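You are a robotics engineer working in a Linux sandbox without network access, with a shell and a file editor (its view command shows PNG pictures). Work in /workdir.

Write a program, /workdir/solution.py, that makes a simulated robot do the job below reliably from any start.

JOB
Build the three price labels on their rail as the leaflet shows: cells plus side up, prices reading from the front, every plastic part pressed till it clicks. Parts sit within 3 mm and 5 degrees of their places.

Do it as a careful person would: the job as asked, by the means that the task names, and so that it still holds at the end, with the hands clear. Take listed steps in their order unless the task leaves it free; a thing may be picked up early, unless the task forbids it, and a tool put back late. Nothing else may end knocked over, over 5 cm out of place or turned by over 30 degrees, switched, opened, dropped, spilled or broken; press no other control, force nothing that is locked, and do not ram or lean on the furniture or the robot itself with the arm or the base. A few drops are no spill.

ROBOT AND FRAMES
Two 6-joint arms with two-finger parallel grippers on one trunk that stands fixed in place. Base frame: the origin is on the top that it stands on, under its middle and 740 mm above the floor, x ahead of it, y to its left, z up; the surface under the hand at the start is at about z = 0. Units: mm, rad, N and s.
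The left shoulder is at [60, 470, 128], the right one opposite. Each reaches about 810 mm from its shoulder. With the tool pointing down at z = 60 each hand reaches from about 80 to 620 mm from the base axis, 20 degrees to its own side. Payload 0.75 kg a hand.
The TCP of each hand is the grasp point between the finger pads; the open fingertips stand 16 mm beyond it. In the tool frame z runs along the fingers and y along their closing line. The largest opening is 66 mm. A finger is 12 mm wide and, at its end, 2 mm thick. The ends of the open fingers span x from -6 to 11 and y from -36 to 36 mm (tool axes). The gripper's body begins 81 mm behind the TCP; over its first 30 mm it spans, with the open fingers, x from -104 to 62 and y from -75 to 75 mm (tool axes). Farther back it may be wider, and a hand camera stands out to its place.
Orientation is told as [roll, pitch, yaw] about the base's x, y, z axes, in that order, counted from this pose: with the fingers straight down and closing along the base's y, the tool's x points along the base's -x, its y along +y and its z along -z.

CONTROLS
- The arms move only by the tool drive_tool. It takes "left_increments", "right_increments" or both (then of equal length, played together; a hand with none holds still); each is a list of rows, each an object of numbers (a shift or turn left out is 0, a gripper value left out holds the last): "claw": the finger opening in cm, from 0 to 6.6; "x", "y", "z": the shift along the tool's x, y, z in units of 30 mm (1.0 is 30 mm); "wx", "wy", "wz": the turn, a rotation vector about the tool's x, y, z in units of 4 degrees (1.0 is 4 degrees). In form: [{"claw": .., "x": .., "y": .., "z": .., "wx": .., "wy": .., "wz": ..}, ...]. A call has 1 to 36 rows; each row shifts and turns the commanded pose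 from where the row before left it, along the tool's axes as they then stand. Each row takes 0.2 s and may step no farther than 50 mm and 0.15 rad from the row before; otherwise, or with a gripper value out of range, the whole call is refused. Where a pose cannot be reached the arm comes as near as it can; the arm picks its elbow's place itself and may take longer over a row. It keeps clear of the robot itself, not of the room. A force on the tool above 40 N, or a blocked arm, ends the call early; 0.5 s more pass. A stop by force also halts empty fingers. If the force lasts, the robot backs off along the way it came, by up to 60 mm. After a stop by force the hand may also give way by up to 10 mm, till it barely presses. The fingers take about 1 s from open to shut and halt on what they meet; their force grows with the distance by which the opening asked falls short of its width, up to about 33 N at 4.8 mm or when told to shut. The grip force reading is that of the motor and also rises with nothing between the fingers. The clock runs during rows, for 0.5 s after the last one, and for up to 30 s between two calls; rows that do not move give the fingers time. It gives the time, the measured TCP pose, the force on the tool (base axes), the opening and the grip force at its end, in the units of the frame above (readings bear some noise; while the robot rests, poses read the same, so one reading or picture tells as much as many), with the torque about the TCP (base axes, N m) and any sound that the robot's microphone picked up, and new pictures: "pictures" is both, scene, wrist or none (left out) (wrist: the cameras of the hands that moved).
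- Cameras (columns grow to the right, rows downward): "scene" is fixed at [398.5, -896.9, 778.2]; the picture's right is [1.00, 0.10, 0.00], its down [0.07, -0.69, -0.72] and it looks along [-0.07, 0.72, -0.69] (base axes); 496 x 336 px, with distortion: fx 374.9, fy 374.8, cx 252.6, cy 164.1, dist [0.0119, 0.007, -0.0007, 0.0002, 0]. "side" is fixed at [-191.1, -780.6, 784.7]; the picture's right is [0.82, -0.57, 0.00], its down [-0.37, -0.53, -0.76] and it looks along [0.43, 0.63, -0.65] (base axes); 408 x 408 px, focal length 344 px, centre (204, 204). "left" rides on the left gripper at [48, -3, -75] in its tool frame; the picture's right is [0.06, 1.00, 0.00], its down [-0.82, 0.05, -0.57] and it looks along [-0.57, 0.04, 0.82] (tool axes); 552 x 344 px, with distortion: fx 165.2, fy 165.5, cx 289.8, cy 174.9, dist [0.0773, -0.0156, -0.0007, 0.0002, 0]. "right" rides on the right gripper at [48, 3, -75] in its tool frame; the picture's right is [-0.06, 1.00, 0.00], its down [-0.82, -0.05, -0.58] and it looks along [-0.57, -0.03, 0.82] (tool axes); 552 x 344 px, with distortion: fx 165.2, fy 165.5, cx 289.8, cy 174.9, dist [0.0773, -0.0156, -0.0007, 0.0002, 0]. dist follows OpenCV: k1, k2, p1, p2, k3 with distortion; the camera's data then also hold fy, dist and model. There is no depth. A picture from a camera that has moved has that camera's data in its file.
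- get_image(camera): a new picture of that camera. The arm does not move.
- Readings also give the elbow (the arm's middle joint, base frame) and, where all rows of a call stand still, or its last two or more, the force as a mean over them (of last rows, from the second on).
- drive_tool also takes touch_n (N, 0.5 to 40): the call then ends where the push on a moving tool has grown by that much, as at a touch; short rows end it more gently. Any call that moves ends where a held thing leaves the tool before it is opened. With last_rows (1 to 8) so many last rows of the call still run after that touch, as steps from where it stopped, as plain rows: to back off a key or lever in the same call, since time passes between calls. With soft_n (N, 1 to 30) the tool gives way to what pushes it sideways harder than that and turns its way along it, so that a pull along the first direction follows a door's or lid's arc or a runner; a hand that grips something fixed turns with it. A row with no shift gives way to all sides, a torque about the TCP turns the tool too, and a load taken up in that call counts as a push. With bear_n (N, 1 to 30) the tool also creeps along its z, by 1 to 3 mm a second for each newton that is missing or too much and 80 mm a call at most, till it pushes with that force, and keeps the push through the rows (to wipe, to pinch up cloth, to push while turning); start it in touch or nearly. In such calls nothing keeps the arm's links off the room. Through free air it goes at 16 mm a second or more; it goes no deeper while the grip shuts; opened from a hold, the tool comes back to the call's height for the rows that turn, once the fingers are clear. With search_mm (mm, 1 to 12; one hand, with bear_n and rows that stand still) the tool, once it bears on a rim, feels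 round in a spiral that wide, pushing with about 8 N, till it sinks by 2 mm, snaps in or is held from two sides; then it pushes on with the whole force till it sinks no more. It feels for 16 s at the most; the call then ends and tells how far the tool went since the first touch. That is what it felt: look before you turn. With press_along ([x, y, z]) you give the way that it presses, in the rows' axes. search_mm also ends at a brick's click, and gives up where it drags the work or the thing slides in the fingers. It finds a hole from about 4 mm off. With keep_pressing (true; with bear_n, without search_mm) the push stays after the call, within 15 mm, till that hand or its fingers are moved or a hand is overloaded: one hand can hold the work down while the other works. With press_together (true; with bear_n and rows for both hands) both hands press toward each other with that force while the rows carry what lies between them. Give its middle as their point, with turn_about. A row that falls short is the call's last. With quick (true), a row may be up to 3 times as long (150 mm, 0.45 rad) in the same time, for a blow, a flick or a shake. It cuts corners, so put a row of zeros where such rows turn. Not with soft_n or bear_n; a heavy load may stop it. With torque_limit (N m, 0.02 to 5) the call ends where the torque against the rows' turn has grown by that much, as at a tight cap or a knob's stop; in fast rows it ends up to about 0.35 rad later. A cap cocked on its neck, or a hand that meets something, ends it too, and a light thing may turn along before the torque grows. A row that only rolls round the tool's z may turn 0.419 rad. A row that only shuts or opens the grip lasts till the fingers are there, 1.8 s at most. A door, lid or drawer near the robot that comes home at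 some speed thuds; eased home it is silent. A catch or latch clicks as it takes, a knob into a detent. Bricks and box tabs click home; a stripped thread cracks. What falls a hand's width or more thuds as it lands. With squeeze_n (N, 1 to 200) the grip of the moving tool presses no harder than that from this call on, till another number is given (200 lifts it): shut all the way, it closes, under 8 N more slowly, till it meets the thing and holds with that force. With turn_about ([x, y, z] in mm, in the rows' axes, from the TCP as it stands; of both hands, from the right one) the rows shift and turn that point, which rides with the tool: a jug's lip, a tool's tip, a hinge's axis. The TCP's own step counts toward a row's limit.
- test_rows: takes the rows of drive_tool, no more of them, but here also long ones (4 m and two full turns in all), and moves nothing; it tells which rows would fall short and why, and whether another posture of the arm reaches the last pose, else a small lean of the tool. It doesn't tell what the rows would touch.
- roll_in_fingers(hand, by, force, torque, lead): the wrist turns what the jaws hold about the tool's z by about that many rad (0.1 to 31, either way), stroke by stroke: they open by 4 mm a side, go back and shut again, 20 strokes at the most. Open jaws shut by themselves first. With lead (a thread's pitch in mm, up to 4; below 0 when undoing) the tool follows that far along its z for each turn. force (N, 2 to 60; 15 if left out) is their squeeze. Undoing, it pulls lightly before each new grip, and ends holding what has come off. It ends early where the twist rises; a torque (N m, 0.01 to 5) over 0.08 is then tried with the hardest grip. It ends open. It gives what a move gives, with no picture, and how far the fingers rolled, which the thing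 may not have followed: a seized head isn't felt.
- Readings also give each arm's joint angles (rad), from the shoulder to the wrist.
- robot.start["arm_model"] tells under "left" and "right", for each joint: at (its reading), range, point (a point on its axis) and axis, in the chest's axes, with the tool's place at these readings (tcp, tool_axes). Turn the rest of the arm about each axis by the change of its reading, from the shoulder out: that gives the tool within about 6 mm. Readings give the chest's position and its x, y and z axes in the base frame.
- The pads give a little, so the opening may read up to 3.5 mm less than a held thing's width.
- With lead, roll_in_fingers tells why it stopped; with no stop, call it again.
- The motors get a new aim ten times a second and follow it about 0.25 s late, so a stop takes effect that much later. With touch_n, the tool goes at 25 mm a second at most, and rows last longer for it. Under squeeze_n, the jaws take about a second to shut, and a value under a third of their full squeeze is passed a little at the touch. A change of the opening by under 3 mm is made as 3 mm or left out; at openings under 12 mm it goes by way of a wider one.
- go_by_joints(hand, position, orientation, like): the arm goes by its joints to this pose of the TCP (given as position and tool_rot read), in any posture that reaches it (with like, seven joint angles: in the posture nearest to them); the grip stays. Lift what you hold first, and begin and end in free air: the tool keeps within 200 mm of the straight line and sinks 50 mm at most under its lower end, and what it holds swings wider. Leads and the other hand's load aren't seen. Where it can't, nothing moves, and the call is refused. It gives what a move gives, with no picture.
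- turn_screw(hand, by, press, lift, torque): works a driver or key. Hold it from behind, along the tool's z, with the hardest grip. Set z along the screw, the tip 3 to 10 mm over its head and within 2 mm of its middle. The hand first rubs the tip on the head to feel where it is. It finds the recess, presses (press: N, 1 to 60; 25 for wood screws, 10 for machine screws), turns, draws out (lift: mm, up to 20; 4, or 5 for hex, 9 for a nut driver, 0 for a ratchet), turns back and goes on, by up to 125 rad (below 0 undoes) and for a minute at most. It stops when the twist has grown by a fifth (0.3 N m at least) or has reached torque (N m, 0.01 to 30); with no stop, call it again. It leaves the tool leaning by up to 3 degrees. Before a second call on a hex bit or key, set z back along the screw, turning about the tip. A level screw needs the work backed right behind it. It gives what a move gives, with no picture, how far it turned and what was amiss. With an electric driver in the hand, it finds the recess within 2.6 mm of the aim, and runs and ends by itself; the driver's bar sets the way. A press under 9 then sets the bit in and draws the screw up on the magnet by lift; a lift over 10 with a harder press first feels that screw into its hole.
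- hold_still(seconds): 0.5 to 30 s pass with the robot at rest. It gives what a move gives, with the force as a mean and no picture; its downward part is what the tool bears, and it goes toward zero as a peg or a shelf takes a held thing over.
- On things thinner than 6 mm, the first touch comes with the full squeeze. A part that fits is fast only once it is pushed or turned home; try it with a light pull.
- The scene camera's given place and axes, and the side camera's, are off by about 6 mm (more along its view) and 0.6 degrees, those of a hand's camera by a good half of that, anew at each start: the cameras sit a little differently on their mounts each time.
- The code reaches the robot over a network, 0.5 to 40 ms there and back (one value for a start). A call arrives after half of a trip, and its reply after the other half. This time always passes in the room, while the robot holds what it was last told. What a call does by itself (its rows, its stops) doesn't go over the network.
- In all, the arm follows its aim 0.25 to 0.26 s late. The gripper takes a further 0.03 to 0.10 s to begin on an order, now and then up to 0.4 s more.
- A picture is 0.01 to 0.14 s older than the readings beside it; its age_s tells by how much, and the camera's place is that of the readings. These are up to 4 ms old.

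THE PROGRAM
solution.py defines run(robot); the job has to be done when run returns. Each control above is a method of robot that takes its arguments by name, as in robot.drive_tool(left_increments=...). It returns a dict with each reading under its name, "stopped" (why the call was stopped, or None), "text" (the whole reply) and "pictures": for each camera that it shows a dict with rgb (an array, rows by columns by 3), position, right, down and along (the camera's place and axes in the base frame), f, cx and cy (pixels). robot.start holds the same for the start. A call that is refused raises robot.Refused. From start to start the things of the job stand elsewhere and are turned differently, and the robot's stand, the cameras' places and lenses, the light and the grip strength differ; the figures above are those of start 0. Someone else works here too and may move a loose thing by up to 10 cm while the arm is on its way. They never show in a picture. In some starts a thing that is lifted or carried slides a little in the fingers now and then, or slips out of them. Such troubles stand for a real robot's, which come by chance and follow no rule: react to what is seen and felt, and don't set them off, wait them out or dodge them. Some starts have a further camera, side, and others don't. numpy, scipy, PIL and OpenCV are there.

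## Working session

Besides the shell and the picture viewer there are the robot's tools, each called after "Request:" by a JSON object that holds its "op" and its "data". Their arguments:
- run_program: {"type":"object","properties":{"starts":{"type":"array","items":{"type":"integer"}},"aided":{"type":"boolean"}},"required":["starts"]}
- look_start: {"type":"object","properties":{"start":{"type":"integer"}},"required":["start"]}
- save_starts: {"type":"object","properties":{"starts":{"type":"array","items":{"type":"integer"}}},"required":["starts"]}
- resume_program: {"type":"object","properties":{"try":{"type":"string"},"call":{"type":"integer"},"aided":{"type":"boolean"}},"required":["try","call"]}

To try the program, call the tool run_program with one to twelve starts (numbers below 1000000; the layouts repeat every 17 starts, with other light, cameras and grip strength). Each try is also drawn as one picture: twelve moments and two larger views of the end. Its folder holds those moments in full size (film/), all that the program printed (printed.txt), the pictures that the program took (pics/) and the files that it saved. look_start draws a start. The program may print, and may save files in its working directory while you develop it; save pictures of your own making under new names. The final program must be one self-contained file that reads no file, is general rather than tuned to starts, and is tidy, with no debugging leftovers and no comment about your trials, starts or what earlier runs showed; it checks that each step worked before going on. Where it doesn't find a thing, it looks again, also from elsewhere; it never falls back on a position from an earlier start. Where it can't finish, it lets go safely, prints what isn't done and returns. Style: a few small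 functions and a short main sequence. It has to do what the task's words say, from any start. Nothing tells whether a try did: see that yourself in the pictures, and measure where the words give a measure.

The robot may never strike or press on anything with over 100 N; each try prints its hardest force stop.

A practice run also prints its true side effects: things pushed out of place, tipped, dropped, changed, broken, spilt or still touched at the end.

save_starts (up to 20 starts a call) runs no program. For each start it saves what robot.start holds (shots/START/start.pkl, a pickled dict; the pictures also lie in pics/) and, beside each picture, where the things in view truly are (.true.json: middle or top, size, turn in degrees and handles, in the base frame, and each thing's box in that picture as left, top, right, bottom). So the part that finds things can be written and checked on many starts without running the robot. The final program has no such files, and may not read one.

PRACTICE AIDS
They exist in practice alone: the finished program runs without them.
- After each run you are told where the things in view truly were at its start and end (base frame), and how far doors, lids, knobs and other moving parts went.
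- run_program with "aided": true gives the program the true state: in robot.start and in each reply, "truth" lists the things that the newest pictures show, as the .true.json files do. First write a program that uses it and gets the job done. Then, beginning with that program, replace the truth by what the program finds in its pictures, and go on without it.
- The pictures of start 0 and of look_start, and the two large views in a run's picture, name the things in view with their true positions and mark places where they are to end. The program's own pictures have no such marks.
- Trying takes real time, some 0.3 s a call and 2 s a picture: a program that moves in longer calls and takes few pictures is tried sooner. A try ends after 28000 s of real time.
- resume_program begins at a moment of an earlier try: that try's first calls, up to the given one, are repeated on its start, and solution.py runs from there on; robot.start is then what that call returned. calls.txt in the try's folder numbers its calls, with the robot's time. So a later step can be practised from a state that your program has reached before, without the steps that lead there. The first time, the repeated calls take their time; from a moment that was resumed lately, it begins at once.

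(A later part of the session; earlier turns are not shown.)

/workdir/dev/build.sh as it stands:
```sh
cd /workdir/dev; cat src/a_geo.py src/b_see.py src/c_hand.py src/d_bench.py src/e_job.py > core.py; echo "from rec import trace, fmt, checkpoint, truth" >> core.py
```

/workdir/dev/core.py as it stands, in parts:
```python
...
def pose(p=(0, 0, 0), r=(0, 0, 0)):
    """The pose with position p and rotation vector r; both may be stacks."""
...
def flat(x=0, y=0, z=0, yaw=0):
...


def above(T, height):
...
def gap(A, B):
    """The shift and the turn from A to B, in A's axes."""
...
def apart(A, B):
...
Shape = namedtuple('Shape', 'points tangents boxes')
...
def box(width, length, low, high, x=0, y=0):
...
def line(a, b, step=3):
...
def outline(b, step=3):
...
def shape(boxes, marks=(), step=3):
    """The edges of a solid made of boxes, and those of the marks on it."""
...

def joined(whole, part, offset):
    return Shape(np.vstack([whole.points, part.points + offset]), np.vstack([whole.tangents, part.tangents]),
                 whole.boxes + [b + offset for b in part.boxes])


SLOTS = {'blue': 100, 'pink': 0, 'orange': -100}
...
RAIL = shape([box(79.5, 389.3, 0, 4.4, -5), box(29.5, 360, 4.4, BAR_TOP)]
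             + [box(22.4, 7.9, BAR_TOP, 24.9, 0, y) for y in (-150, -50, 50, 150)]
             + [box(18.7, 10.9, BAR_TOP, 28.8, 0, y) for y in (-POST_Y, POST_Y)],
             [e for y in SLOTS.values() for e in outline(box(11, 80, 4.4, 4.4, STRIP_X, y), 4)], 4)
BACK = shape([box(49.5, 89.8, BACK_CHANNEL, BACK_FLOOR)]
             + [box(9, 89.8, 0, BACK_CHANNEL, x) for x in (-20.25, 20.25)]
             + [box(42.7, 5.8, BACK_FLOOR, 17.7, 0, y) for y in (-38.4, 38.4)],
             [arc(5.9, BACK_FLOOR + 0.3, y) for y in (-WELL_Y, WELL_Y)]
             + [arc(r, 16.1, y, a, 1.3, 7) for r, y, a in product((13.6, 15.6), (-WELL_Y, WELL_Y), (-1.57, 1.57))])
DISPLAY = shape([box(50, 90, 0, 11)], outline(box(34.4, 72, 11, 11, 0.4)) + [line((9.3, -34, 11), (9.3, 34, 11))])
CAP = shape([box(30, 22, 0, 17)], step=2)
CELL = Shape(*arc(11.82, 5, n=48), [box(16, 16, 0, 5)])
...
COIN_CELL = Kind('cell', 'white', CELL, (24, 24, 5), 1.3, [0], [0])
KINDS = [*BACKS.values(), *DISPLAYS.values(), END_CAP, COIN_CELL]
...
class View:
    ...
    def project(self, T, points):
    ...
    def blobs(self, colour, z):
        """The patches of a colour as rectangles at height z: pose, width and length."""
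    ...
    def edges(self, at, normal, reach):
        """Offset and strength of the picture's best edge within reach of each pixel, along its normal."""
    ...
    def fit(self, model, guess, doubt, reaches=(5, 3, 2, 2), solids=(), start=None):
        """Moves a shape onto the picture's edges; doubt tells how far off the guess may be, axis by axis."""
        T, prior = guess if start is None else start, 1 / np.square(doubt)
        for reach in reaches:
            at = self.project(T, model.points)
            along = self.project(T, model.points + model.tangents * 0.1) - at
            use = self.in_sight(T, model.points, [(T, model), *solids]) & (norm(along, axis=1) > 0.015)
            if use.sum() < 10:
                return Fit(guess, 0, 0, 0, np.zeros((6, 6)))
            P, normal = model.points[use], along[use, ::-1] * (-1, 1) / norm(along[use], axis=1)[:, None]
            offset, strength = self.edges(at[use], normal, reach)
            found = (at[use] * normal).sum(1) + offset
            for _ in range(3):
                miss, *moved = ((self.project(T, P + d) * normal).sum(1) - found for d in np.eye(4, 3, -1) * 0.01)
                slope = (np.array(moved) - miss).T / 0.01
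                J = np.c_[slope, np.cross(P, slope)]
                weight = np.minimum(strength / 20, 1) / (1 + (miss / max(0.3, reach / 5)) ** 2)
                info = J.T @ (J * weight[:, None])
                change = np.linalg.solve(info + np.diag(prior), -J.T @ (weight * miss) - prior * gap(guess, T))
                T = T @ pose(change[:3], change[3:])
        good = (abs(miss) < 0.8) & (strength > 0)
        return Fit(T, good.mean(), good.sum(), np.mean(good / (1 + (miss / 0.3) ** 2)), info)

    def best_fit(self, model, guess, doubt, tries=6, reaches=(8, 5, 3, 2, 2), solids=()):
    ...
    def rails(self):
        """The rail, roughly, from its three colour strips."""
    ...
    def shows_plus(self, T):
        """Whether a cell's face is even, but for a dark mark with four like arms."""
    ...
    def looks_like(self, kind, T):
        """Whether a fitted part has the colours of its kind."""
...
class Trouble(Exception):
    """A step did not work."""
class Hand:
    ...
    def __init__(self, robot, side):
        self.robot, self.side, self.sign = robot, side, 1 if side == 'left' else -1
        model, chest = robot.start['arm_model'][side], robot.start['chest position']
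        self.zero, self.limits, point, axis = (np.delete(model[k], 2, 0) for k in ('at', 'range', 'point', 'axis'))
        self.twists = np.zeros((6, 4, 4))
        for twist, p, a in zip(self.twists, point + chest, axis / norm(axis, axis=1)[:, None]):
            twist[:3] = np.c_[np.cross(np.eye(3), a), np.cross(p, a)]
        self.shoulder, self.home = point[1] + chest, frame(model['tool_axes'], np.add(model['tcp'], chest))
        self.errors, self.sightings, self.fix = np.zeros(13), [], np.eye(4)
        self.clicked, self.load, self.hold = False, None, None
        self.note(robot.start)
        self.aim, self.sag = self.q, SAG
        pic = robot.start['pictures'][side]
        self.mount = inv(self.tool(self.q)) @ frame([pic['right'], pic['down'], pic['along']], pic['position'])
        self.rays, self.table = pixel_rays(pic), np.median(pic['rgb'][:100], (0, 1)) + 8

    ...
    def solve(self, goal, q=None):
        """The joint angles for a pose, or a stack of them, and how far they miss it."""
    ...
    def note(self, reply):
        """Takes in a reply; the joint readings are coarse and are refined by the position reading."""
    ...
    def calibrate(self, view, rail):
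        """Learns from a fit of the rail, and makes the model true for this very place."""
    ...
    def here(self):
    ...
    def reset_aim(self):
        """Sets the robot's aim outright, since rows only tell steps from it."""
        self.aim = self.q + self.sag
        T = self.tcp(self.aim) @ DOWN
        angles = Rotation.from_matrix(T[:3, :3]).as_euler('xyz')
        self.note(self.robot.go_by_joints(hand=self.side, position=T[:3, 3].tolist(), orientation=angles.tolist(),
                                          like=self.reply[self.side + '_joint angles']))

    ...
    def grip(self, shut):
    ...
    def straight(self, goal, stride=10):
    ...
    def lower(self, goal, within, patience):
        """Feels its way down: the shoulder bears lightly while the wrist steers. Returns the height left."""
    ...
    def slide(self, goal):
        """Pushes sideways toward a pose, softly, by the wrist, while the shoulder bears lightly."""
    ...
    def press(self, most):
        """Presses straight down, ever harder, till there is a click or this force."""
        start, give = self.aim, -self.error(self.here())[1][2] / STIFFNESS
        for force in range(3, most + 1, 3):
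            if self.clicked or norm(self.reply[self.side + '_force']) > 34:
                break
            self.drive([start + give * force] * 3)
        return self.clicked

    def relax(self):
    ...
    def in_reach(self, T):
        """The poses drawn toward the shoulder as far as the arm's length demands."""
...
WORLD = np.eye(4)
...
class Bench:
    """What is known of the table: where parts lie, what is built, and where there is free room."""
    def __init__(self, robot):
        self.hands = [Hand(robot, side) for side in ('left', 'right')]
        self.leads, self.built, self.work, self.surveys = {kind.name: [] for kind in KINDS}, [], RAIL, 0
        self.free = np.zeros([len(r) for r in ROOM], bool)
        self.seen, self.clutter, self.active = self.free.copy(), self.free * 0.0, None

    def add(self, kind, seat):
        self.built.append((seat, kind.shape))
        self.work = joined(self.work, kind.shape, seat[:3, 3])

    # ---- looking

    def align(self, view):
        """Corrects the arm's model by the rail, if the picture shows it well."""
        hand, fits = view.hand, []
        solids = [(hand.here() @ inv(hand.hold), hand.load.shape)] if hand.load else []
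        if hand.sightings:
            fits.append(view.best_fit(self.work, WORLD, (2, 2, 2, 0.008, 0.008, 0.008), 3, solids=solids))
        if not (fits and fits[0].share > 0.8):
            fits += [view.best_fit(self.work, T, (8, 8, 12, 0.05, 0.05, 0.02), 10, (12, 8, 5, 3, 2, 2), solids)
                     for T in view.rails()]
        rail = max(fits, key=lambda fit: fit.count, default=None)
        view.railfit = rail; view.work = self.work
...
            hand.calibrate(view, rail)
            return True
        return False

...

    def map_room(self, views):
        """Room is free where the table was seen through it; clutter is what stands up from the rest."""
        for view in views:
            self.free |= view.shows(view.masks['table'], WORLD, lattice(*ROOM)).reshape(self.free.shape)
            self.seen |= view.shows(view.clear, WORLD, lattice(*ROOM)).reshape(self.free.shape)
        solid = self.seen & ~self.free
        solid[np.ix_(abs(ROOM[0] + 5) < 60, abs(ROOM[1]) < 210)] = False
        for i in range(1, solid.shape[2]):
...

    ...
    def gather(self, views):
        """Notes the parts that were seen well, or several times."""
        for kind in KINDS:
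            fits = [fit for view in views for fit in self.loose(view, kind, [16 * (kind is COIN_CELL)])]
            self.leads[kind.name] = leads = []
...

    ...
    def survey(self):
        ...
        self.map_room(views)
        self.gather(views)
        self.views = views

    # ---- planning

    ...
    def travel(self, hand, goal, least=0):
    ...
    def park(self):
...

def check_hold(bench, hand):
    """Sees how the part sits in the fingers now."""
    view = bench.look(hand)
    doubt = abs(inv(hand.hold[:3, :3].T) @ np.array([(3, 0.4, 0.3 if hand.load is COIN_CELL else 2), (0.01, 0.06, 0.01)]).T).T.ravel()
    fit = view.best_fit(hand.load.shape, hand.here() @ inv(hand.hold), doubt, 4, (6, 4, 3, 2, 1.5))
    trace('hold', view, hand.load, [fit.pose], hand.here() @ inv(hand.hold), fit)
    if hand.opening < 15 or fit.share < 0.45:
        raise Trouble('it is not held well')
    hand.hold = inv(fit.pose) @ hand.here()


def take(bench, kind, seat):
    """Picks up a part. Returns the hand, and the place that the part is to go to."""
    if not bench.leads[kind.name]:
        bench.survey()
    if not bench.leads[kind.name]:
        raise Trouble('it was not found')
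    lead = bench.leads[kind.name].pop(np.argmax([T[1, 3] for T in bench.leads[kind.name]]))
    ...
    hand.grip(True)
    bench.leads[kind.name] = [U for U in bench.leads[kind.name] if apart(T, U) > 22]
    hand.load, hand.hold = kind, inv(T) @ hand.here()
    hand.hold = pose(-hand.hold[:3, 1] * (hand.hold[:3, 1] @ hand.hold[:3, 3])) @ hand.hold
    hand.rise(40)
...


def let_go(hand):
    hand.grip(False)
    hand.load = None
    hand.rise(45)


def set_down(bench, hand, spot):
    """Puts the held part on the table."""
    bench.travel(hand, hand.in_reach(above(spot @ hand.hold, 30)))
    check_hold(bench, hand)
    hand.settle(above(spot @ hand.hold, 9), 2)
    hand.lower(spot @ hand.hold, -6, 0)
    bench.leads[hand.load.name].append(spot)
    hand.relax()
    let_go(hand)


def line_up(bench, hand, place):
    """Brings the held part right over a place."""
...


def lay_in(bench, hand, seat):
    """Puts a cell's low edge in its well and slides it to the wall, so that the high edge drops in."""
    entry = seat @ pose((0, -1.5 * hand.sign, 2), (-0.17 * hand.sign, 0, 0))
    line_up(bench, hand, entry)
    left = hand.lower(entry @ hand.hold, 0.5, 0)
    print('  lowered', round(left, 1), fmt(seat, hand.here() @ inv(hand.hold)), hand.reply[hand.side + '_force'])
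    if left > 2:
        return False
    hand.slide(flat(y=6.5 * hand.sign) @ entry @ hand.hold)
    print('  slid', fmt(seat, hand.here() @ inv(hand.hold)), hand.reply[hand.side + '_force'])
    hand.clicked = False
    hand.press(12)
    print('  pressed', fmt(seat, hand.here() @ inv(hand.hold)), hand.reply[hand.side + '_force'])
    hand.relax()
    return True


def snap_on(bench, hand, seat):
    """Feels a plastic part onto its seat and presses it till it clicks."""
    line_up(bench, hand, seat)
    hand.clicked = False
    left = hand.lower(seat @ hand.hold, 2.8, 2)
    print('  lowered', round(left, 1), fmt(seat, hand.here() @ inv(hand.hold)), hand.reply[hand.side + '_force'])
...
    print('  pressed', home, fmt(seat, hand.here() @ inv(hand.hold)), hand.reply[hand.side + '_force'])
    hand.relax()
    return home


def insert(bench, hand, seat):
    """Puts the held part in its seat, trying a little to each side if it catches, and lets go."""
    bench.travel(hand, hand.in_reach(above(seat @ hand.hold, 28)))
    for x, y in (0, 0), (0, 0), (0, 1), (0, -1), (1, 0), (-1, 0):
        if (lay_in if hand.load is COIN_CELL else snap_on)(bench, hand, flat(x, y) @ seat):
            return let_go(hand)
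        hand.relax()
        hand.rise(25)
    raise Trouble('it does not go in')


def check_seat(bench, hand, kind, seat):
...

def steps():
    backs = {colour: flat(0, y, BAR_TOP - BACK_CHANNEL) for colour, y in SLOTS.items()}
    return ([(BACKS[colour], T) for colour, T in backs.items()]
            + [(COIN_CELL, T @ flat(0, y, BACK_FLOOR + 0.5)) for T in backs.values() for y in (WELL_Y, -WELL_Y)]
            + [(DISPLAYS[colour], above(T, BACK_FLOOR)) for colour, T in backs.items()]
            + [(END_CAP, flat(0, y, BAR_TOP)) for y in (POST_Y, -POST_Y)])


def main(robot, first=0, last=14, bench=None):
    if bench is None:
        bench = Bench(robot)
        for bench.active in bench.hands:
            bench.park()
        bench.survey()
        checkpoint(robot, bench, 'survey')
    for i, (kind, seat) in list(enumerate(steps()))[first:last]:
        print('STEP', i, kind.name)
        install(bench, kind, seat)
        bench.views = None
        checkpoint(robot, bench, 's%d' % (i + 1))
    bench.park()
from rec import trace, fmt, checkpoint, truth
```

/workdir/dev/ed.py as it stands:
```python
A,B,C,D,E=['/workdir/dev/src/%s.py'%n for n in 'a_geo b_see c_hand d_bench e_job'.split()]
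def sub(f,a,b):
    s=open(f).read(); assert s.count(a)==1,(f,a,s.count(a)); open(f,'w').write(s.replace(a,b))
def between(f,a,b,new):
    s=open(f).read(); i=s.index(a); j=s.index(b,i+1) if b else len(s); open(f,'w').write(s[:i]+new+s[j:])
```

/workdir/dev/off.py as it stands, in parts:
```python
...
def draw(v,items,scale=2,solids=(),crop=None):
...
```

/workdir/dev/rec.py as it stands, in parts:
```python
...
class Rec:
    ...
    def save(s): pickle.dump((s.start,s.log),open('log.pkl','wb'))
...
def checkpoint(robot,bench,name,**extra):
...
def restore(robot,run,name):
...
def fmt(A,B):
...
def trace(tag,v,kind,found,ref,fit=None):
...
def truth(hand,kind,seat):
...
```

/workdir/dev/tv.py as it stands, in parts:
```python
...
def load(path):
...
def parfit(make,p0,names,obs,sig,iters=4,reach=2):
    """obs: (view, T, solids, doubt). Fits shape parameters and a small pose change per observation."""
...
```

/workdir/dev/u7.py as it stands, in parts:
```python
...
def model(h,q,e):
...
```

```bash
cd /workdir/dev; cat > v8.py <<'E'
from tv import *
import glob,off
L=lambda n:load('/workdir/runs/026_start0/t%04d.pkl'%n)
def cap(w,l,t,b): return shape([box(w,l,b,t)],step=2.01)
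obs=[(L(779),flat(0,POST_Y,21.4),[],(.5,.5,.1,.005,.005,.02)),(L(836),flat(0,-POST_Y,21.4),[],(.5,.5,.1,.005,.005,.02))]
for n in (735,788,790,737):
    v=L(n); T=min(v.found,key=lambda T:apart(T,v.ref)); yaw=np.arctan2(T[1,0],T[0,0]); obs.append((v,flat(*T[:2,3],0,yaw),[],(3,3,.5 if n==735 else 2,.01,.01,.05)))
p,Ts=parfit(cap,[29.6,21.6,16.8,.1],'w l t b'.split(),obs,[1,1,.3,.3],5)
for o,T in zip(obs,Ts): print(gap(o[1],T))
ims=[off.draw(o[0],[(T,cap(*p),(0,255,0))],6,crop=(400,400)) for o,T in list(zip(obs,Ts))[1:5:3]]
def disp(w,l,t,lw,ll,lx,bx,lz): return shape([box(w,l,0,t)],outline(box(lw,ll,lz,lz,lx))+[line((bx,-34,lz),(bx,34,lz))])
obs=[]
for n,ys in ((681,(100,0)),(704,(100,0)),(726,(100,0,-100)),(779,(100,0)),(836,(-100,0)),(753,(100,)),(801,(-100,))):
    obs+=[(L(n),flat(0,y,27.4),[(flat(0,y,14.7),BACK)],(.3,.3,.1,.003,.003,.005)) for y in ys]
p,Ts=parfit(disp,[49.7,89.8,11,34.4,72.1,.4,9.3,11],'w l t lw ll lx bx lz'.split(),obs,[1]*8,5)
print(np.mean([gap(o[1],T) for o,T in zip(obs,Ts)],0))
v=load('/workdir/runs/028_start0/t0595.pkl'); kind=COIN_CELL
for blob in list(zip(*[v.blobs('white',z+3.5) for z in (0,16,27)])):
      if not 15<blob[1][1]<40 or blob[1][2]>40 or norm(blob[1][0][:2,3]-v.ref[:2,3])>30: continue
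      for z,(T,a,b) in zip((0,16,27),blob):
        far=norm(T[:3,3]-v.place[:3,3]); r=2+600/far
        f=v.fit(CELL,flat(*T[:2,3],z),(4,4,2,.03,.03,.15),(r,r,3,2,1.5))
        print(z,f.pose[:3,3],np.degrees(gap(np.eye(4),f.pose)[3:]),round(f.share,2),round(f.snug,2),v.shows_plus(f.pose))
        if z: ims.append(off.draw(v,[(f.pose,CELL,(0,255,0))],10,crop=(400,400)))
cv2.imwrite('/workdir/v/a.png',np.hstack(ims))
E
python v8.py
```

```text
median resid 0.13825244456529617 466
w=29.68(0.16) l=20.79(0.15) t=17.12(0.26) b=-0.22(0.27)
[ 0.24  0.18 -0.    0.    0.    0.  ]
[ 0.25  0.03 -0.   -0.    0.    0.  ]
[ 0.05 -0.34  0.13 -0.01  0.    0.  ]
[ 0.02  0.77 -0.12  0.    0.    0.  ]
[ 0.02  0.75 -0.42  0.    0.   -0.  ]
[ 0.02 -0.65  0.24 -0.01  0.   -0.  ]
median resid 0.10370594263076782 2569
w=49.35(0.09) l=89.64(0.14) t=10.63(0.10) lw=34.13(0.09) ll=72.13(0.17) lx=0.18(0.06) bx=8.85(0.08) lz=11.20(0.11)
[0.18 0.02 0.   0.   0.   0.  ]
0 [ -98.1  -148.68    0.61] [0.26 0.1  0.03] 0.58 0.34 True
16 [ -97.19 -152.24   16.54] [ 0.13 -0.03 -0.  ] 1.0 0.95 True
27 [ -97.19 -155.15   26.59] [-0.13 -0.04  7.01] 1.0 0.96 True
```

View /workdir/v/a.png

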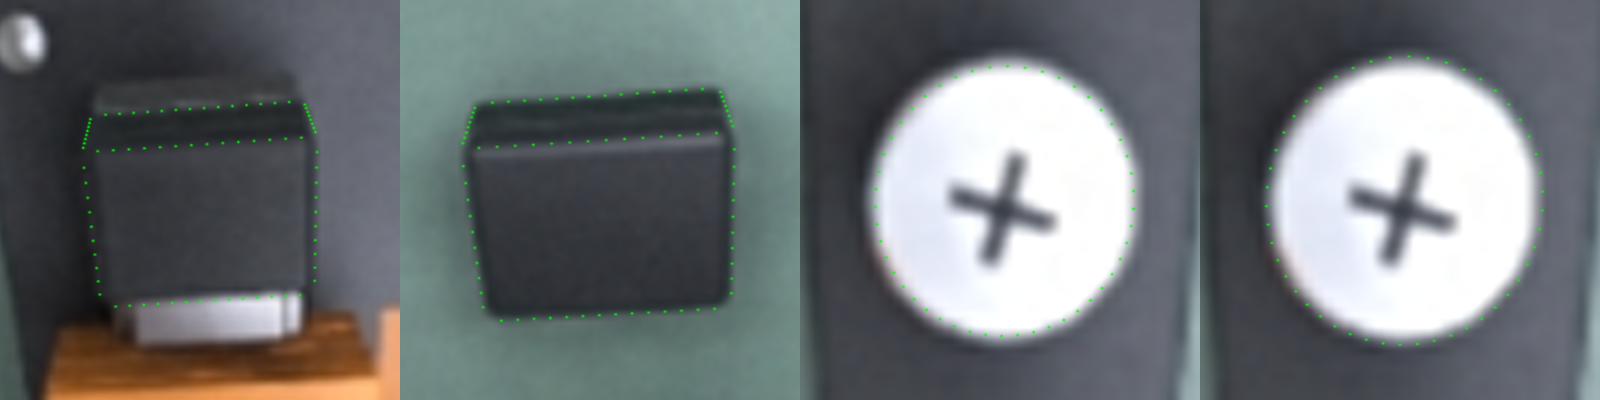

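```bash
cd /workdir/dev; cat > v9.py <<'E'
from tv import *
v=load('/workdir/runs/028_start0/t0595.pkl')
for T in (flat(-97.19,-152.24,16.54),flat(-97.19,-155.15,26.59)):
    at=v.project(T,CELL.points); al=v.project(T,CELL.points+CELL.tangents*.1)-at; n=al[:,::-1]*(-1,1)/norm(al,axis=1)[:,None]
    print(v.edges(at,n,1.5)[0][::4], norm(at-at.mean(0),axis=1).mean())
s=np.arange(-3,3.1,.5)
for k in (0,12,24,30):
    uv=np.float32(at[k]+s[:,None]*n[k])[None]; p=cv2.remap(v.rgb,uv,None,cv2.INTER_CUBIC)[0].mean(1); print(p.round(0))
E
python v9.py
```

```text
[-0.08  0.04  0.09  0.01  0.05  0.02  0.03  0.13 -0.02 -0.07  0.1   0.09] 13.195947440859522
[-0.98 -0.93 -0.96 -1.03 -0.92 -0.88 -0.85 -0.67 -0.85 -0.89 -0.74 -0.78] 14.1082473865811
[254. 259. 259. 235. 200. 156. 123. 104. 105. 105. 107. 108. 107.]
[255. 261. 254. 230. 187. 140.  99.  69.  57.  53.  57.  59.  61.]
[237. 238. 244. 231. 192. 138.  91.  61.  51.  56.  59.  61.  62.]
[246. 247. 245. 235. 203. 155. 104.  67.  59.  59.  62.  64.  65.]
```

```bash
cd /workdir/dev; python - <<'E'
from ed import *
between(B,"            P, normal = model.points[use]","        good = ",'''            P, normal = model.points[use], along[use, ::-1] * (-1, 1) / norm(along[use], axis=1)[:, None]
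            offset, strength = self.edges(at[use], normal, reach)
            slope = np.transpose([((self.project(T, P + d / 100) - at[use]) * normal).sum(1) * 100 for d in np.eye(3)])
            J, miss = np.c_[slope, np.cross(P, slope)], -offset
            for _ in range(3):
                weight = np.minimum(strength / 20, 1) / (1 + (miss / max(0.3, reach / 5)) ** 2)
                info = J.T @ (J * weight[:, None])
                change = np.linalg.solve(info + np.diag(prior), J.T @ (weight * offset) - prior * gap(guess, T))
                miss = J @ change - offset
            T = T @ pose(change[:3], change[3:])
''')
sub(A,"shape([box(50, 90, 0, 11)], outline(box(34.4, 72, 11, 11, 0.4)) + [line((9.3, -34, 11), (9.3, 34, 11))])","shape([box(49.4, 89.7, 0, 10.5)], outline(box(34.1, 72, 11, 11, 0.3)) + [line((9, -34, 11), (9, 34, 11))])")
sub(A,"box(30, 22, 0, 17)","box(29.6, 21, 0, 17)")
between(E,"def check_hold(","def take(",'''def check_hold(bench, hand):
    """Sees how the part sits in the fingers now. The height of a small part cannot be judged there."""
    view, kind, fits = bench.look(hand), hand.load, []
    rise = 2 if kind.size[1] > 50 else 0.3
    for slack, tries in (1, 4), (4, 20):
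        doubt = abs(np.array([(3 * slack, 0.4, rise * slack), (0.01, 0.06 * slack, 0.01)]) @ hand.hold[:3, :3].T)
        fits.append(view.best_fit(kind.shape, hand.here() @ inv(hand.hold), doubt.ravel(), tries, (6, 4, 3, 2, 1.5)))
        if fits[0].share > 0.75:
            break
    fit = max(fits, key=lambda fit: fit.snug)
    trace('hold', view, hand.load, [fit.pose], hand.here() @ inv(hand.hold), fit)
    if hand.opening < 15 or fit.share < 0.5:
        raise Trouble('it is not held well')
    hand.hold = inv(fit.pose) @ hand.here()


''')
sub(E,"    hand.load, hand.hold = kind, inv(T) @ hand.here()\n","    hand.load, hand.origin, hand.hold = kind, T, inv(T) @ hand.here()\n")
sub(C,"self.clicked, self.load, self.hold = False, None, None","self.clicked, self.load, self.origin, self.hold = False, None, None, None")
sub(C,'''        self.note(self.robot.go_by_joints(hand=self.side, position=T[:3, 3].tolist(), orientation=angles.tolist(),
                                          like=self.reply[self.side + '_joint angles']))''','''        with suppress(self.robot.Refused):
            self.note(self.robot.go_by_joints(hand=self.side, position=T[:3, 3].tolist(), orientation=angles.tolist(),
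                                              like=self.reply[self.side + '_joint angles']))''')
sub(C,"if self.clicked or norm(","if self.clicked or norm(")
between(E,"def let_go(","def line_up(",'''def let_go(hand):
    hand.relax()
    hand.grip(False)
    hand.load = None
    hand.rise(45)


def set_down(bench, hand, spot):
    """Puts the held part down gently."""
    bench.travel(hand, hand.in_reach(above(spot @ hand.hold, 30)))
    hand.straight(above(spot @ hand.hold, 14))
    hand.lower(spot @ hand.hold, -12, 0)
    bench.leads[hand.load.name].append(spot)
    let_go(hand)


''')
between(E,"def lay_in(","def steps(",'''def lay_in(bench, hand, seat):
    """Puts a cell's low edge in its well, slides it to the wall and presses the high edge down."""
    entry = seat @ pose((0, -1.5 * hand.sign, 2), (-0.17 * hand.sign, 0, 0))
    line_up(bench, hand, entry)
    left = hand.lower(entry @ hand.hold, 1, 0)
    print('  lowered', round(left, 1), fmt(seat, hand.here() @ inv(hand.hold)), hand.reply[hand.side + '_force'])
    if left > 2.4:
        return False
    for push in (7, 9, 11):
        hand.relax()
        hand.slide(flat(y=push * hand.sign) @ entry @ hand.hold)
        hand.press(12)
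        print('  pressed', fmt(seat, hand.here() @ inv(hand.hold)), hand.reply[hand.side + '_force'])
        if (hand.here() @ inv(hand.hold))[2, 3] < seat[2, 3] + 1.7:
            break
    return True


def snap_on(bench, hand, seat):
    """Feels a plastic part onto its seat and presses it till it clicks."""
    line_up(bench, hand, seat)
    left = hand.lower(seat @ hand.hold, 2.8, 2)
    print('  lowered', round(left, 1), fmt(seat, hand.here() @ inv(hand.hold)), hand.reply[hand.side + '_force'])
    home = left < 4.5 and hand.press(33) or hand.clicked
    print('  pressed', home, fmt(seat, hand.here() @ inv(hand.hold)), hand.reply[hand.side + '_force'])
    return home


def insert(bench, hand, seat):
    """Puts the held part in its seat, trying a little to each side if it catches, and lets go."""
    bench.travel(hand, hand.in_reach(above(seat @ hand.hold, 28)))
    hand.clicked = False
    for shift in 0, 0, 1.2, -1.2:
        if (lay_in if hand.load is COIN_CELL else snap_on)(bench, hand, flat(y=shift) @ seat):
            return let_go(hand)
        hand.relax()
        hand.rise(25)
    raise Trouble('it does not go in')


def check_seat(bench, hand, kind, seat):
    """Sees that the part sits in its place."""
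    for _ in range(2):
        view = bench.look(hand, [(seat, kind.shape)])
        fit = view.best_fit(kind.shape, seat, (1.5, 1.5, 1 if kind.size[1] > 50 else 0.3, 0.02, 0.02, 0.02), 3, (5, 3, 2, 2))
        trace('seat', view, kind, [fit.pose], seat, fit); truth(hand, kind, seat)
        off = gap(seat, fit.pose)
        if fit.share > 0.5 and norm(off[:3]) < 2.4 - 0.9 * (kind is COIN_CELL) and norm(off[3:]) < 0.07 and view.looks_like(kind, fit.pose):
            return
        hand.rise(25)
    bench.leads[kind.name].append(seat)
    raise Trouble('it does not sit right')


def recover(bench):
    """Puts back what the hand still holds, or else notes where it was lost."""
    hand = bench.active
    if hand and hand.load and hand.opening > 15:
        with suppress(Trouble):
            set_down(bench, hand, hand.origin)
    if hand and hand.load:
        bench.leads[hand.load.name].append(flat(*hand.here()[:2, 3]))
        with suppress(Trouble):
            if hand.opening > 15:
                hand.lower(above(hand.here(), -60), 0, 0)
            let_go(hand)


def install(bench, kind, seat):
    """Brings a part to its seat, by way of the table if need be. Returns whether that worked."""
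    for _ in range(10):
        try:
            hand, goal = take(bench, kind, seat)
            if apart(goal, seat) > 1:
                set_down(bench, hand, goal)
                continue
            insert(bench, hand, goal)
            check_seat(bench, hand, kind, goal)
            bench.built.append((seat, kind.shape))
            return True
        except Trouble as why:
            print(f'{kind.name}: {why}')
            recover(bench)
    return False


''')
sub(E,"T @ flat(0, y, BACK_FLOOR + 0.5))","T @ flat(0, y, BACK_SEAT))")
sub(E,"above(T, BACK_FLOOR))","above(T, BACK_SEAT))")
sub(A,"STRIP_X, BAR_TOP, POST_Y, WELL_Y, BACK_FLOOR, BACK_CHANNEL = -36.3, 21.2, 169.1, 16.5, 12.4, 6.5","STRIP_X, BAR_TOP, POST_Y = -36.3, 21.2, 169.1\nWELL_Y, BACK_CHANNEL, BACK_FLOOR, BACK_SEAT = 16.5, 6.5, 12.4, 12.9")
between(A,"def joined(","SLOTS = {",'''def assembly(parts):
    """One shape from several that are shifted but not turned."""
    return Shape(np.vstack([part.points + T[:3, 3] for T, part in parts]),
                 np.vstack([part.tangents for _, part in parts]),
                 [b + T[:3, 3] for T, part in parts for b in part.boxes])


''')
between(D,"    def add(","    # ---- looking","")
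sub(D,"self.leads, self.built, self.work, self.surveys = {kind.name: [] for kind in KINDS}, [], RAIL, 0","self.leads, self.built, self.surveys = {kind.name: [] for kind in KINDS}, [(WORLD, RAIL)], 0")
between(D,"    def align(","    def map_room(",'''    def align(self, view, cover=()):
        """Corrects the arm's model by the rail and what is built on it, if the picture shows them well."""
        hand, work, fits = view.hand, assembly(self.built), []
        if hand.sightings:
            fits.append(view.best_fit(work, WORLD, (2, 2, 2, 0.008, 0.008, 0.008), 3, solids=cover))
        if not (fits and fits[0].share > 0.75):
            fits += [view.best_fit(work, T, (8, 8, 12, 0.05, 0.05, 0.02), 10, (12, 8, 5, 3, 2, 2), cover)
                     for T in view.rails()]
        rail = max(fits, key=lambda fit: fit.count, default=None)
        view.railfit = rail; view.work = work
        if rail and rail.count > 120 and rail.share > 0.62:
            hand.calibrate(view, rail)
            view.aligned = True

    def look(self, hand, cover=()):
        view = hand.look()
        self.align(view, cover)
        return view

''')
sub(E,"view, kind, fits = bench.look(hand), hand.load, []","kind, fits = hand.load, []\n    view = bench.look(hand, [(hand.here() @ inv(hand.hold), kind.shape)])")
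sub(D,"[16 * (kind is COIN_CELL)]","[0, 16][:1 + (kind is COIN_CELL)]")
sub(D,"        self.views = views\n","")
between(E,"def main(",None,'''def main(robot, first=0, last=14, bench=None):
    if bench is None:
        bench = Bench(robot)
        for bench.active in bench.hands:
            bench.park()
    todo = steps()[first:last]
    while todo and install(bench, *todo[0]):
        todo.pop(0)
        checkpoint(robot, bench, 's%d' % (last - len(todo)))
    for kind, seat in todo:
        print(f'Not done: {kind.name} at {seat[1, 3]:.0f} mm along the rail')
    with suppress(Trouble):
        bench.park()
    return todo
''')
sub(D,"        self.gather(views)\n","        self.gather(views)\n        print('SURVEY', {k: [np.round(T[:3, 3]).tolist() for T in v] for k, v in self.leads.items() if v})\n        checkpoint(self.hands[0].robot, self, 'survey%d' % self.surveys)\n")
E
sh build.sh; cd ..; cat > dev/stub.py <<'E'
import sys,contextlib,traceback,time
sys.path.insert(0,'/workdir/dev')
from core import *
from rec import *
def go(robot,resume=None,first=0,last=14):
    R=Rec(robot); bench=restore(R,*resume)[0] if resume else None; t=time.process_time()
    with open('out.txt','w',buffering=1) as f, contextlib.redirect_stdout(f):
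        try: res='left %d'%len(main(R,first,last,bench))
        except Exception: traceback.print_exc(file=f); res='CRASH '+traceback.format_exc()[-200:]
        finally: R.save()
    print(res,'cpu %.0f'%(time.process_time()-t),[l.strip() for l in open('out.txt') if l[0].islower() and ': ' in l][:12])
E
cat > solution.py <<'E'
import sys
sys.path.insert(0,'/workdir/dev')
import stub
def run(robot): stub.go(robot)
E
```

```text
(no output)
```

Request:
{"op": "run_program", "data": {"starts": [1,2,3,4]}}

```text
start 1: the program ran to its end; ended at 1064 s after 826 calls; force stops 0; side effects: none; picture: runs/029_start1/film.png
truly, at the start (base frame, mm): coin cell middle [199.0, 108.0, 19.0], turned -90.0 degrees; coin cell middle [200.0, 52.0, 19.0], turned -65.0 degrees; coin cell middle [200.0, -4.0, 19.0], turned -65.0 degrees; coin cell middle [200.0, -60.0, 19.0], turned -40.0 degrees; coin cell middle [200.0, -116.0, 19.0], turned -40.0 degrees; coin cell middle [201.0, -172.0, 19.0], turned -15.0 degrees; blue label back middle [435.0, 27.0, 9.0], turned -2.0 degrees; blue price display middle [209.0, -318.0, 6.0], turned 90.0 degrees; pink label back middle [255.0, 272.0, 9.0], turned -89.0 degrees; pink price display middle [545.0, -296.0, 6.0], turned -91.0 degrees; orange label back middle [444.0, 263.0, 9.0], turned -71.0 degrees; orange price display middle [312.0, -375.0, 6.0], turned 64.0 degrees; black end cap middle [465.0, 100.0, 9.0], turned 73.0 degrees; black end cap middle [253.0, -197.0, 9.0], turned -11.0 degrees; cell holder middle [200.0, -32.0, 8.0], turned -90.0 degrees; price rail leaflet middle [623.0, 20.0, 133.0], turned -93.0 degrees
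truly, at the end (base frame, mm): coin cell middle [330.0, 57.0, 31.0], turned -90.0 degrees; coin cell middle [330.0, 24.0, 31.0], turned -63.0 degrees; coin cell middle [330.0, -44.0, 31.0], turned -64.0 degrees; coin cell middle [330.0, -77.0, 31.0], turned -39.0 degrees; coin cell middle [330.0, -144.0, 31.0], turned -38.0 degrees; coin cell middle [330.0, -177.0, 31.0], turned -14.0 degrees; blue label back middle [330.0, 40.0, 24.0], turned 90.0 degrees; blue price display middle [330.0, 40.0, 34.0], turned -90.0 degrees; pink label back middle [330.0, -60.0, 24.0], turned -90.0 degrees; pink price display middle [330.0, -60.0, 34.0], turned -90.0 degrees; orange label back middle [330.0, -160.0, 24.0], turned -90.0 degrees; orange price display middle [330.0, -160.0, 34.0], turned -90.0 degrees; black end cap middle [330.0, 109.0, 31.0], turned 90.0 degrees; black end cap middle [330.0, -229.0, 31.0], turned 90.0 degrees; purple spout cap middle [285.0, 485.0, 7.0], turned -90.0 degrees; green banded wipes roll middle [390.0, 485.0, 51.0], turned -90.0 degrees
/workdir/dev/core.py:280: RuntimeWarning: divide by zero encountered in divide
  two, four = abs(np.fft.fft(arms / np.median(rim) / 48)[[2, 4]])
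/workdir/dev/core.py:280: RuntimeWarning: invalid value encountered in divide
  two, four = abs(np.fft.fft(arms / np.median(rim) / 48)[[2, 4]])
left 0 cpu 60 ['cell: it is out of reach', 'end cap: it is not held well', 'end cap: it is not as it was last seen']

start 2: the program ran to its end; ended at 836 s after 698 calls; force stops 0; side effects: none; picture: runs/029_start2/film.png
truly, at the start (base frame, mm): coin cell middle [125.0, -101.0, 19.0], turned -79.0 degrees; coin cell middle [136.0, -156.0, 19.0], turned -54.0 degrees; coin cell middle [147.0, -211.0, 19.0], turned -54.0 degrees; coin cell middle [158.0, -266.0, 19.0], turned -29.0 degrees; coin cell middle [169.0, -321.0, 19.0], turned -29.0 degrees; coin cell middle [180.0, -376.0, 19.0], turned -4.0 degrees; blue label back middle [201.0, 203.0, 9.0], turned -55.0 degrees; blue price display middle [368.0, -348.0, 6.0], turned 103.0 degrees; pink label back middle [312.0, 135.0, 9.0], turned 96.0 degrees; pink price display middle [236.0, -508.0, 6.0], turned -105.0 degrees; orange label back middle [122.0, 28.0, 9.0], turned 92.0 degrees; orange price display middle [468.0, -468.0, 6.0], turned -128.0 degrees; black end cap middle [379.0, -105.0, 9.0], turned -77.0 degrees; black end cap middle [380.0, -226.0, 9.0], turned 38.0 degrees; purple banded wipes roll middle [340.0, 475.0, 51.0], turned 50.0 degrees; green banded wipes roll middle [340.0, 385.0, 51.0], turned -90.0 degrees
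truly, at the end (base frame, mm): coin cell middle [280.0, -43.0, 31.0], turned -79.0 degrees; coin cell middle [280.0, -76.0, 31.0], turned -54.0 degrees; coin cell middle [280.0, -143.0, 31.0], turned -54.0 degrees; coin cell middle [280.0, -177.0, 31.0], turned -29.0 degrees; coin cell middle [280.0, -243.0, 31.0], turned -30.0 degrees; coin cell middle [180.0, -376.0, 19.0], turned -4.0 degrees; blue label back middle [280.0, -60.0, 24.0], turned -90.0 degrees; blue price display middle [368.0, -348.0, 6.0], turned 103.0 degrees; pink label back middle [280.0, -160.0, 24.0], turned -90.0 degrees; pink price display middle [236.0, -508.0, 6.0], turned -105.0 degrees; orange label back middle [280.0, -260.0, 24.0], turned 90.0 degrees; orange price display middle [468.0, -468.0, 6.0], turned -128.0 degrees; black end cap middle [379.0, -105.0, 9.0], turned -77.0 degrees; black end cap middle [380.0, -226.0, 9.0], turned 38.0 degrees; cell holder middle [153.0, -239.0, 8.0], turned -79.0 degrees; purple banded wipes roll middle [340.0, 475.0, 51.0], turned 50.0 degrees
CRASH     return self._answer()
           ~~~~~~~~~~~~^^
Refused: row 1 steps farther than a row can; nothing moved
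 cpu 48 ['pink back: it is not as it was last seen', 'pink back: it is not as it was last seen', 'pink back: it is not as it was last seen']

start 3: the program ran to its end; ended at 483 s after 401 calls; force stops 0; side effects: none; picture: runs/029_start3/film.png
truly, at the start (base frame, mm): coin cell middle [168.0, 28.0, 19.0], turned -91.0 degrees; coin cell middle [167.0, -28.0, 19.0], turned -66.0 degrees; coin cell middle [167.0, -84.0, 19.0], turned -66.0 degrees; coin cell middle [166.0, -140.0, 19.0], turned -41.0 degrees; coin cell middle [166.0, -196.0, 19.0], turned -41.0 degrees; coin cell middle [165.0, -252.0, 19.0], turned -16.0 degrees; blue label back middle [374.0, 264.0, 9.0], turned -170.0 degrees; blue price display middle [415.0, -212.0, 6.0], turned 79.0 degrees; pink label back middle [384.0, 19.0, 9.0], turned 131.0 degrees; pink price display middle [69.0, -304.0, 6.0], turned -134.0 degrees; orange label back middle [157.0, 299.0, 9.0], turned 20.0 degrees; orange price display middle [323.0, -441.0, 6.0], turned 7.0 degrees; black end cap middle [419.0, 113.0, 9.0], turned 86.0 degrees; black end cap middle [443.0, -377.0, 9.0], turned 22.0 degrees; cell holder middle [167.0, -112.0, 8.0], turned -91.0 degrees; price rail leaflet middle [574.0, -41.0, 133.0], turned -89.0 degrees
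truly, at the end (base frame, mm): coin cell middle [169.0, 19.0, 19.0], turned -91.0 degrees; coin cell middle [170.0, -36.0, 19.0], turned -66.0 degrees; coin cell middle [170.0, -91.0, 19.0], turned -66.0 degrees; coin cell middle [170.0, -147.0, 19.0], turned -41.0 degrees; coin cell middle [168.0, -205.0, 19.0], turned -40.0 degrees; coin cell middle [169.0, -260.0, 19.0], turned -16.0 degrees; blue label back middle [280.0, 40.0, 24.0], turned 90.0 degrees; blue price display middle [415.0, -212.0, 6.0], turned 79.0 degrees; pink label back middle [280.0, -60.0, 24.0], turned 90.0 degrees; pink price display middle [69.0, -304.0, 6.0], turned -134.0 degrees; orange label back middle [280.0, -160.0, 24.0], turned -90.0 degrees; orange price display middle [323.0, -441.0, 6.0], turned 7.0 degrees; black end cap middle [419.0, 113.0, 9.0], turned 86.0 degrees; black end cap middle [443.0, -377.0, 9.0], turned 22.0 degrees; green banded wipes roll middle [340.0, 485.0, 51.0], turned -90.0 degrees; purple banded wipes roll middle [340.0, 575.0, 51.0], turned 50.0 degrees
left 11 cpu 35 ['cell: it is not as it was last seen', 'cell: it is not as it was last seen', 'cell: it is not as it was last seen', 'cell: it is not as it was last seen', 'cell: it is not as it was last seen', 'cell: it is not as it was last seen', 'cell: it is not as it was last seen', 'cell: something is in the way', 'cell: it is not as it was last seen', 'cell: it is not as it was last seen']

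start 4: the program ran to its end; ended at 1027 s after 815 calls; force stops 0; side effects: none; picture: runs/029_start4/film.png
truly, at the start (base frame, mm): coin cell middle [259.0, 179.0, 19.0], turned -100.0 degrees; coin cell middle [249.0, 124.0, 19.0], turned -75.0 degrees; coin cell middle [239.0, 69.0, 19.0], turned -75.0 degrees; coin cell middle [229.0, 14.0, 19.0], turned -50.0 degrees; coin cell middle [219.0, -41.0, 19.0], turned -50.0 degrees; coin cell middle [209.0, -96.0, 19.0], turned -25.0 degrees; blue label back middle [443.0, 346.0, 9.0], turned -53.0 degrees; blue price display middle [447.0, -71.0, 6.0], turned 30.0 degrees; pink label back middle [146.0, 330.0, 9.0], turned 86.0 degrees; pink price display middle [228.0, -244.0, 6.0], turned 124.0 degrees; orange label back middle [452.0, 55.0, 9.0], turned -112.0 degrees; orange price display middle [339.0, -259.0, 6.0], turned -71.0 degrees; black end cap middle [275.0, 361.0, 9.0], turned -140.0 degrees; black end cap middle [599.0, -205.0, 9.0], turned 172.0 degrees; cell holder middle [234.0, 42.0, 8.0], turned -100.0 degrees; price rail leaflet middle [618.0, 109.0, 133.0], turned -88.0 degrees
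truly, at the end (base frame, mm): coin cell middle [330.0, 157.0, 31.0], turned -101.0 degrees; coin cell middle [329.0, 124.0, 31.0], turned -76.0 degrees; coin cell middle [330.0, 56.0, 31.0], turned -77.0 degrees; coin cell middle [330.0, 23.0, 31.0], turned -51.0 degrees; coin cell middle [329.0, -43.0, 31.0], turned -51.0 degrees; coin cell middle [330.0, -77.0, 31.0], turned -25.0 degrees; blue label back middle [330.0, 140.0, 24.0], turned 90.0 degrees; blue price display middle [330.0, 140.0, 34.0], turned -90.0 degrees; pink label back middle [330.0, 40.0, 24.0], turned 90.0 degrees; pink price display middle [330.0, 40.0, 34.0], turned -90.0 degrees; orange label back middle [330.0, -60.0, 24.0], turned -90.0 degrees; orange price display middle [330.0, -60.0, 34.0], turned -90.0 degrees; black end cap middle [330.0, 209.0, 31.0], turned 90.0 degrees; black end cap middle [330.0, -129.0, 31.0], turned 90.0 degrees; purple spout cap middle [285.0, 585.0, 7.0], turned -90.0 degrees; green banded wipes roll middle [390.0, 585.0, 51.0], turned -90.0 degrees
left 0 cpu 61 []
```

```bash
cd /workdir; grep -v ' hold \|CHECKP\|lowered\|pressed\|snap' runs/029_start2/out.txt | cut -c1-170 | sed -n '1,22p'; tail -32 runs/029_start2/out.txt | cut -c1-140 | grep -v '\^\^'
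```

```text
SURVEY {'blue back': [[-78.0, 364.0, -1.0]], 'pink back': [[33.0, 294.0, -0.0]], 'orange back': [[-157.0, 188.0, -2.0]], 'blue display': [[89.0, -187.0, 1.0]], 'pink disp
  plan blue back left [ 3.14 -0.15] seat 0.7
  #90 sight l 1 [-0.53 -3.2  -1.37 -1.97  0.23 -0.34]  w65.9  rail [-1.29  0.14  1.27 -0.09 -0.14 -0.09] 0.84/529
  #92 sight l 1 [-0.47  0.76  2.23  3.7   0.05  0.22]  w65.9  rail [-0.02 -1.09 -0.59 -0.08  0.   -0.06] 0.88/477
  #134 seat l 1 [ 0.13 -0.14 -0.19 -0.18 -0.03 -0.12] 0.89/258 w65.9  rail [0.19 0.16 0.14 0.05 0.01 0.02] 0.97/522
  plan pink back right [ 0.   -0.45] seat 5.3
  #143 sight r 1 [ 0.91  1.23 -0.49 -1.14 -0.7  -0.25]  w65.9  norail 0.00/0
  #145 sight r 0  w65.9  norail 0.00/0
pink back: it is not as it was last seen
SURVEY {'pink back': [[33.0, 293.0, -1.0]], 'orange back': [[-157.0, 188.0, -2.0]], 'blue display': [[88.0, -188.0, -1.0]], 'pink display': [[-43.0, -348.0, -2.0]], 'oran
  plan pink back right [ 0.   -0.45] seat 5.2
  #213 sight r 1 [ 0.53  2.61  0.48 -1.14 -0.26  0.01]  w65.9  norail 0.00/0
  #215 sight r 0  w65.9  norail 0.00/0
pink back: it is not as it was last seen
SURVEY {'pink back': [[33.0, 295.0, -1.0]], 'blue display': [[88.0, -185.0, 1.0]], 'pink display': [[-43.0, -345.0, 1.0]], 'orange display': [[188.0, -308.0, 1.0]], 'end 
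  plan pink back right [ 0.   -0.45] seat 5.3
  #283 sight r 1 [ 0.52  0.6   0.52 -1.13 -0.26 -0.15]  w65.9  norail 0.00/0
  #285 sight r 0  w65.9  norail 0.00/0
pink back: it is not as it was last seen
SURVEY {'pink back': [[34.0, 296.0, -2.0]], 'orange back': [[-157.0, 188.0, 0.0]], 'blue display': [[89.0, -187.0, 0.0]], 'pink display': [[-43.0, -347.0, -1.0]], 'orange
  plan pink back right [3.14 0.45] seat 5.5
  #353 sight r 1 [-2.38 -1.79  0.2  -0.45 -0.34  0.11]  w65.9  rail [ 1.07  0.91  1.65 -0.12 -0.14 -0.12] 0.86/291
  File "/workdir/dev/stub.py", line 8, in go
    try: res='left %d'%len(main(R,first,last,bench))
  File "/workdir/dev/core.py", line 954, in main
    while todo and install(bench, *todo[0]):
  File "/workdir/dev/core.py", line 926, in install
    hand, goal = take(bench, kind, seat)
  File "/workdir/dev/core.py", line 820, in take
    hand.settle(T @ hold)
  File "/workdir/dev/core.py", line 511, in settle
    self.straight(goal)
  File "/workdir/dev/core.py", line 495, in straight
    self.follow(self.solve(here @ pose(step[:, :3], step[:, 3:]), np.tile(self.q, (8, 1)))[0], stride)
  File "/workdir/dev/core.py", line 489, in follow
    self.drive(aims + [aims[-1], last + self.sag])
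  File "/workdir/dev/core.py", line 464, in drive
    self.note(self.robot.drive_tool(**{self.side + '_increments': rows}, **options))
  File "/workdir/dev/rec.py", line 9, in g
    r=f(**kw); s.log.append((name,kw,r))
Refused: row 1 steps farther than a row can; nothing moved
```

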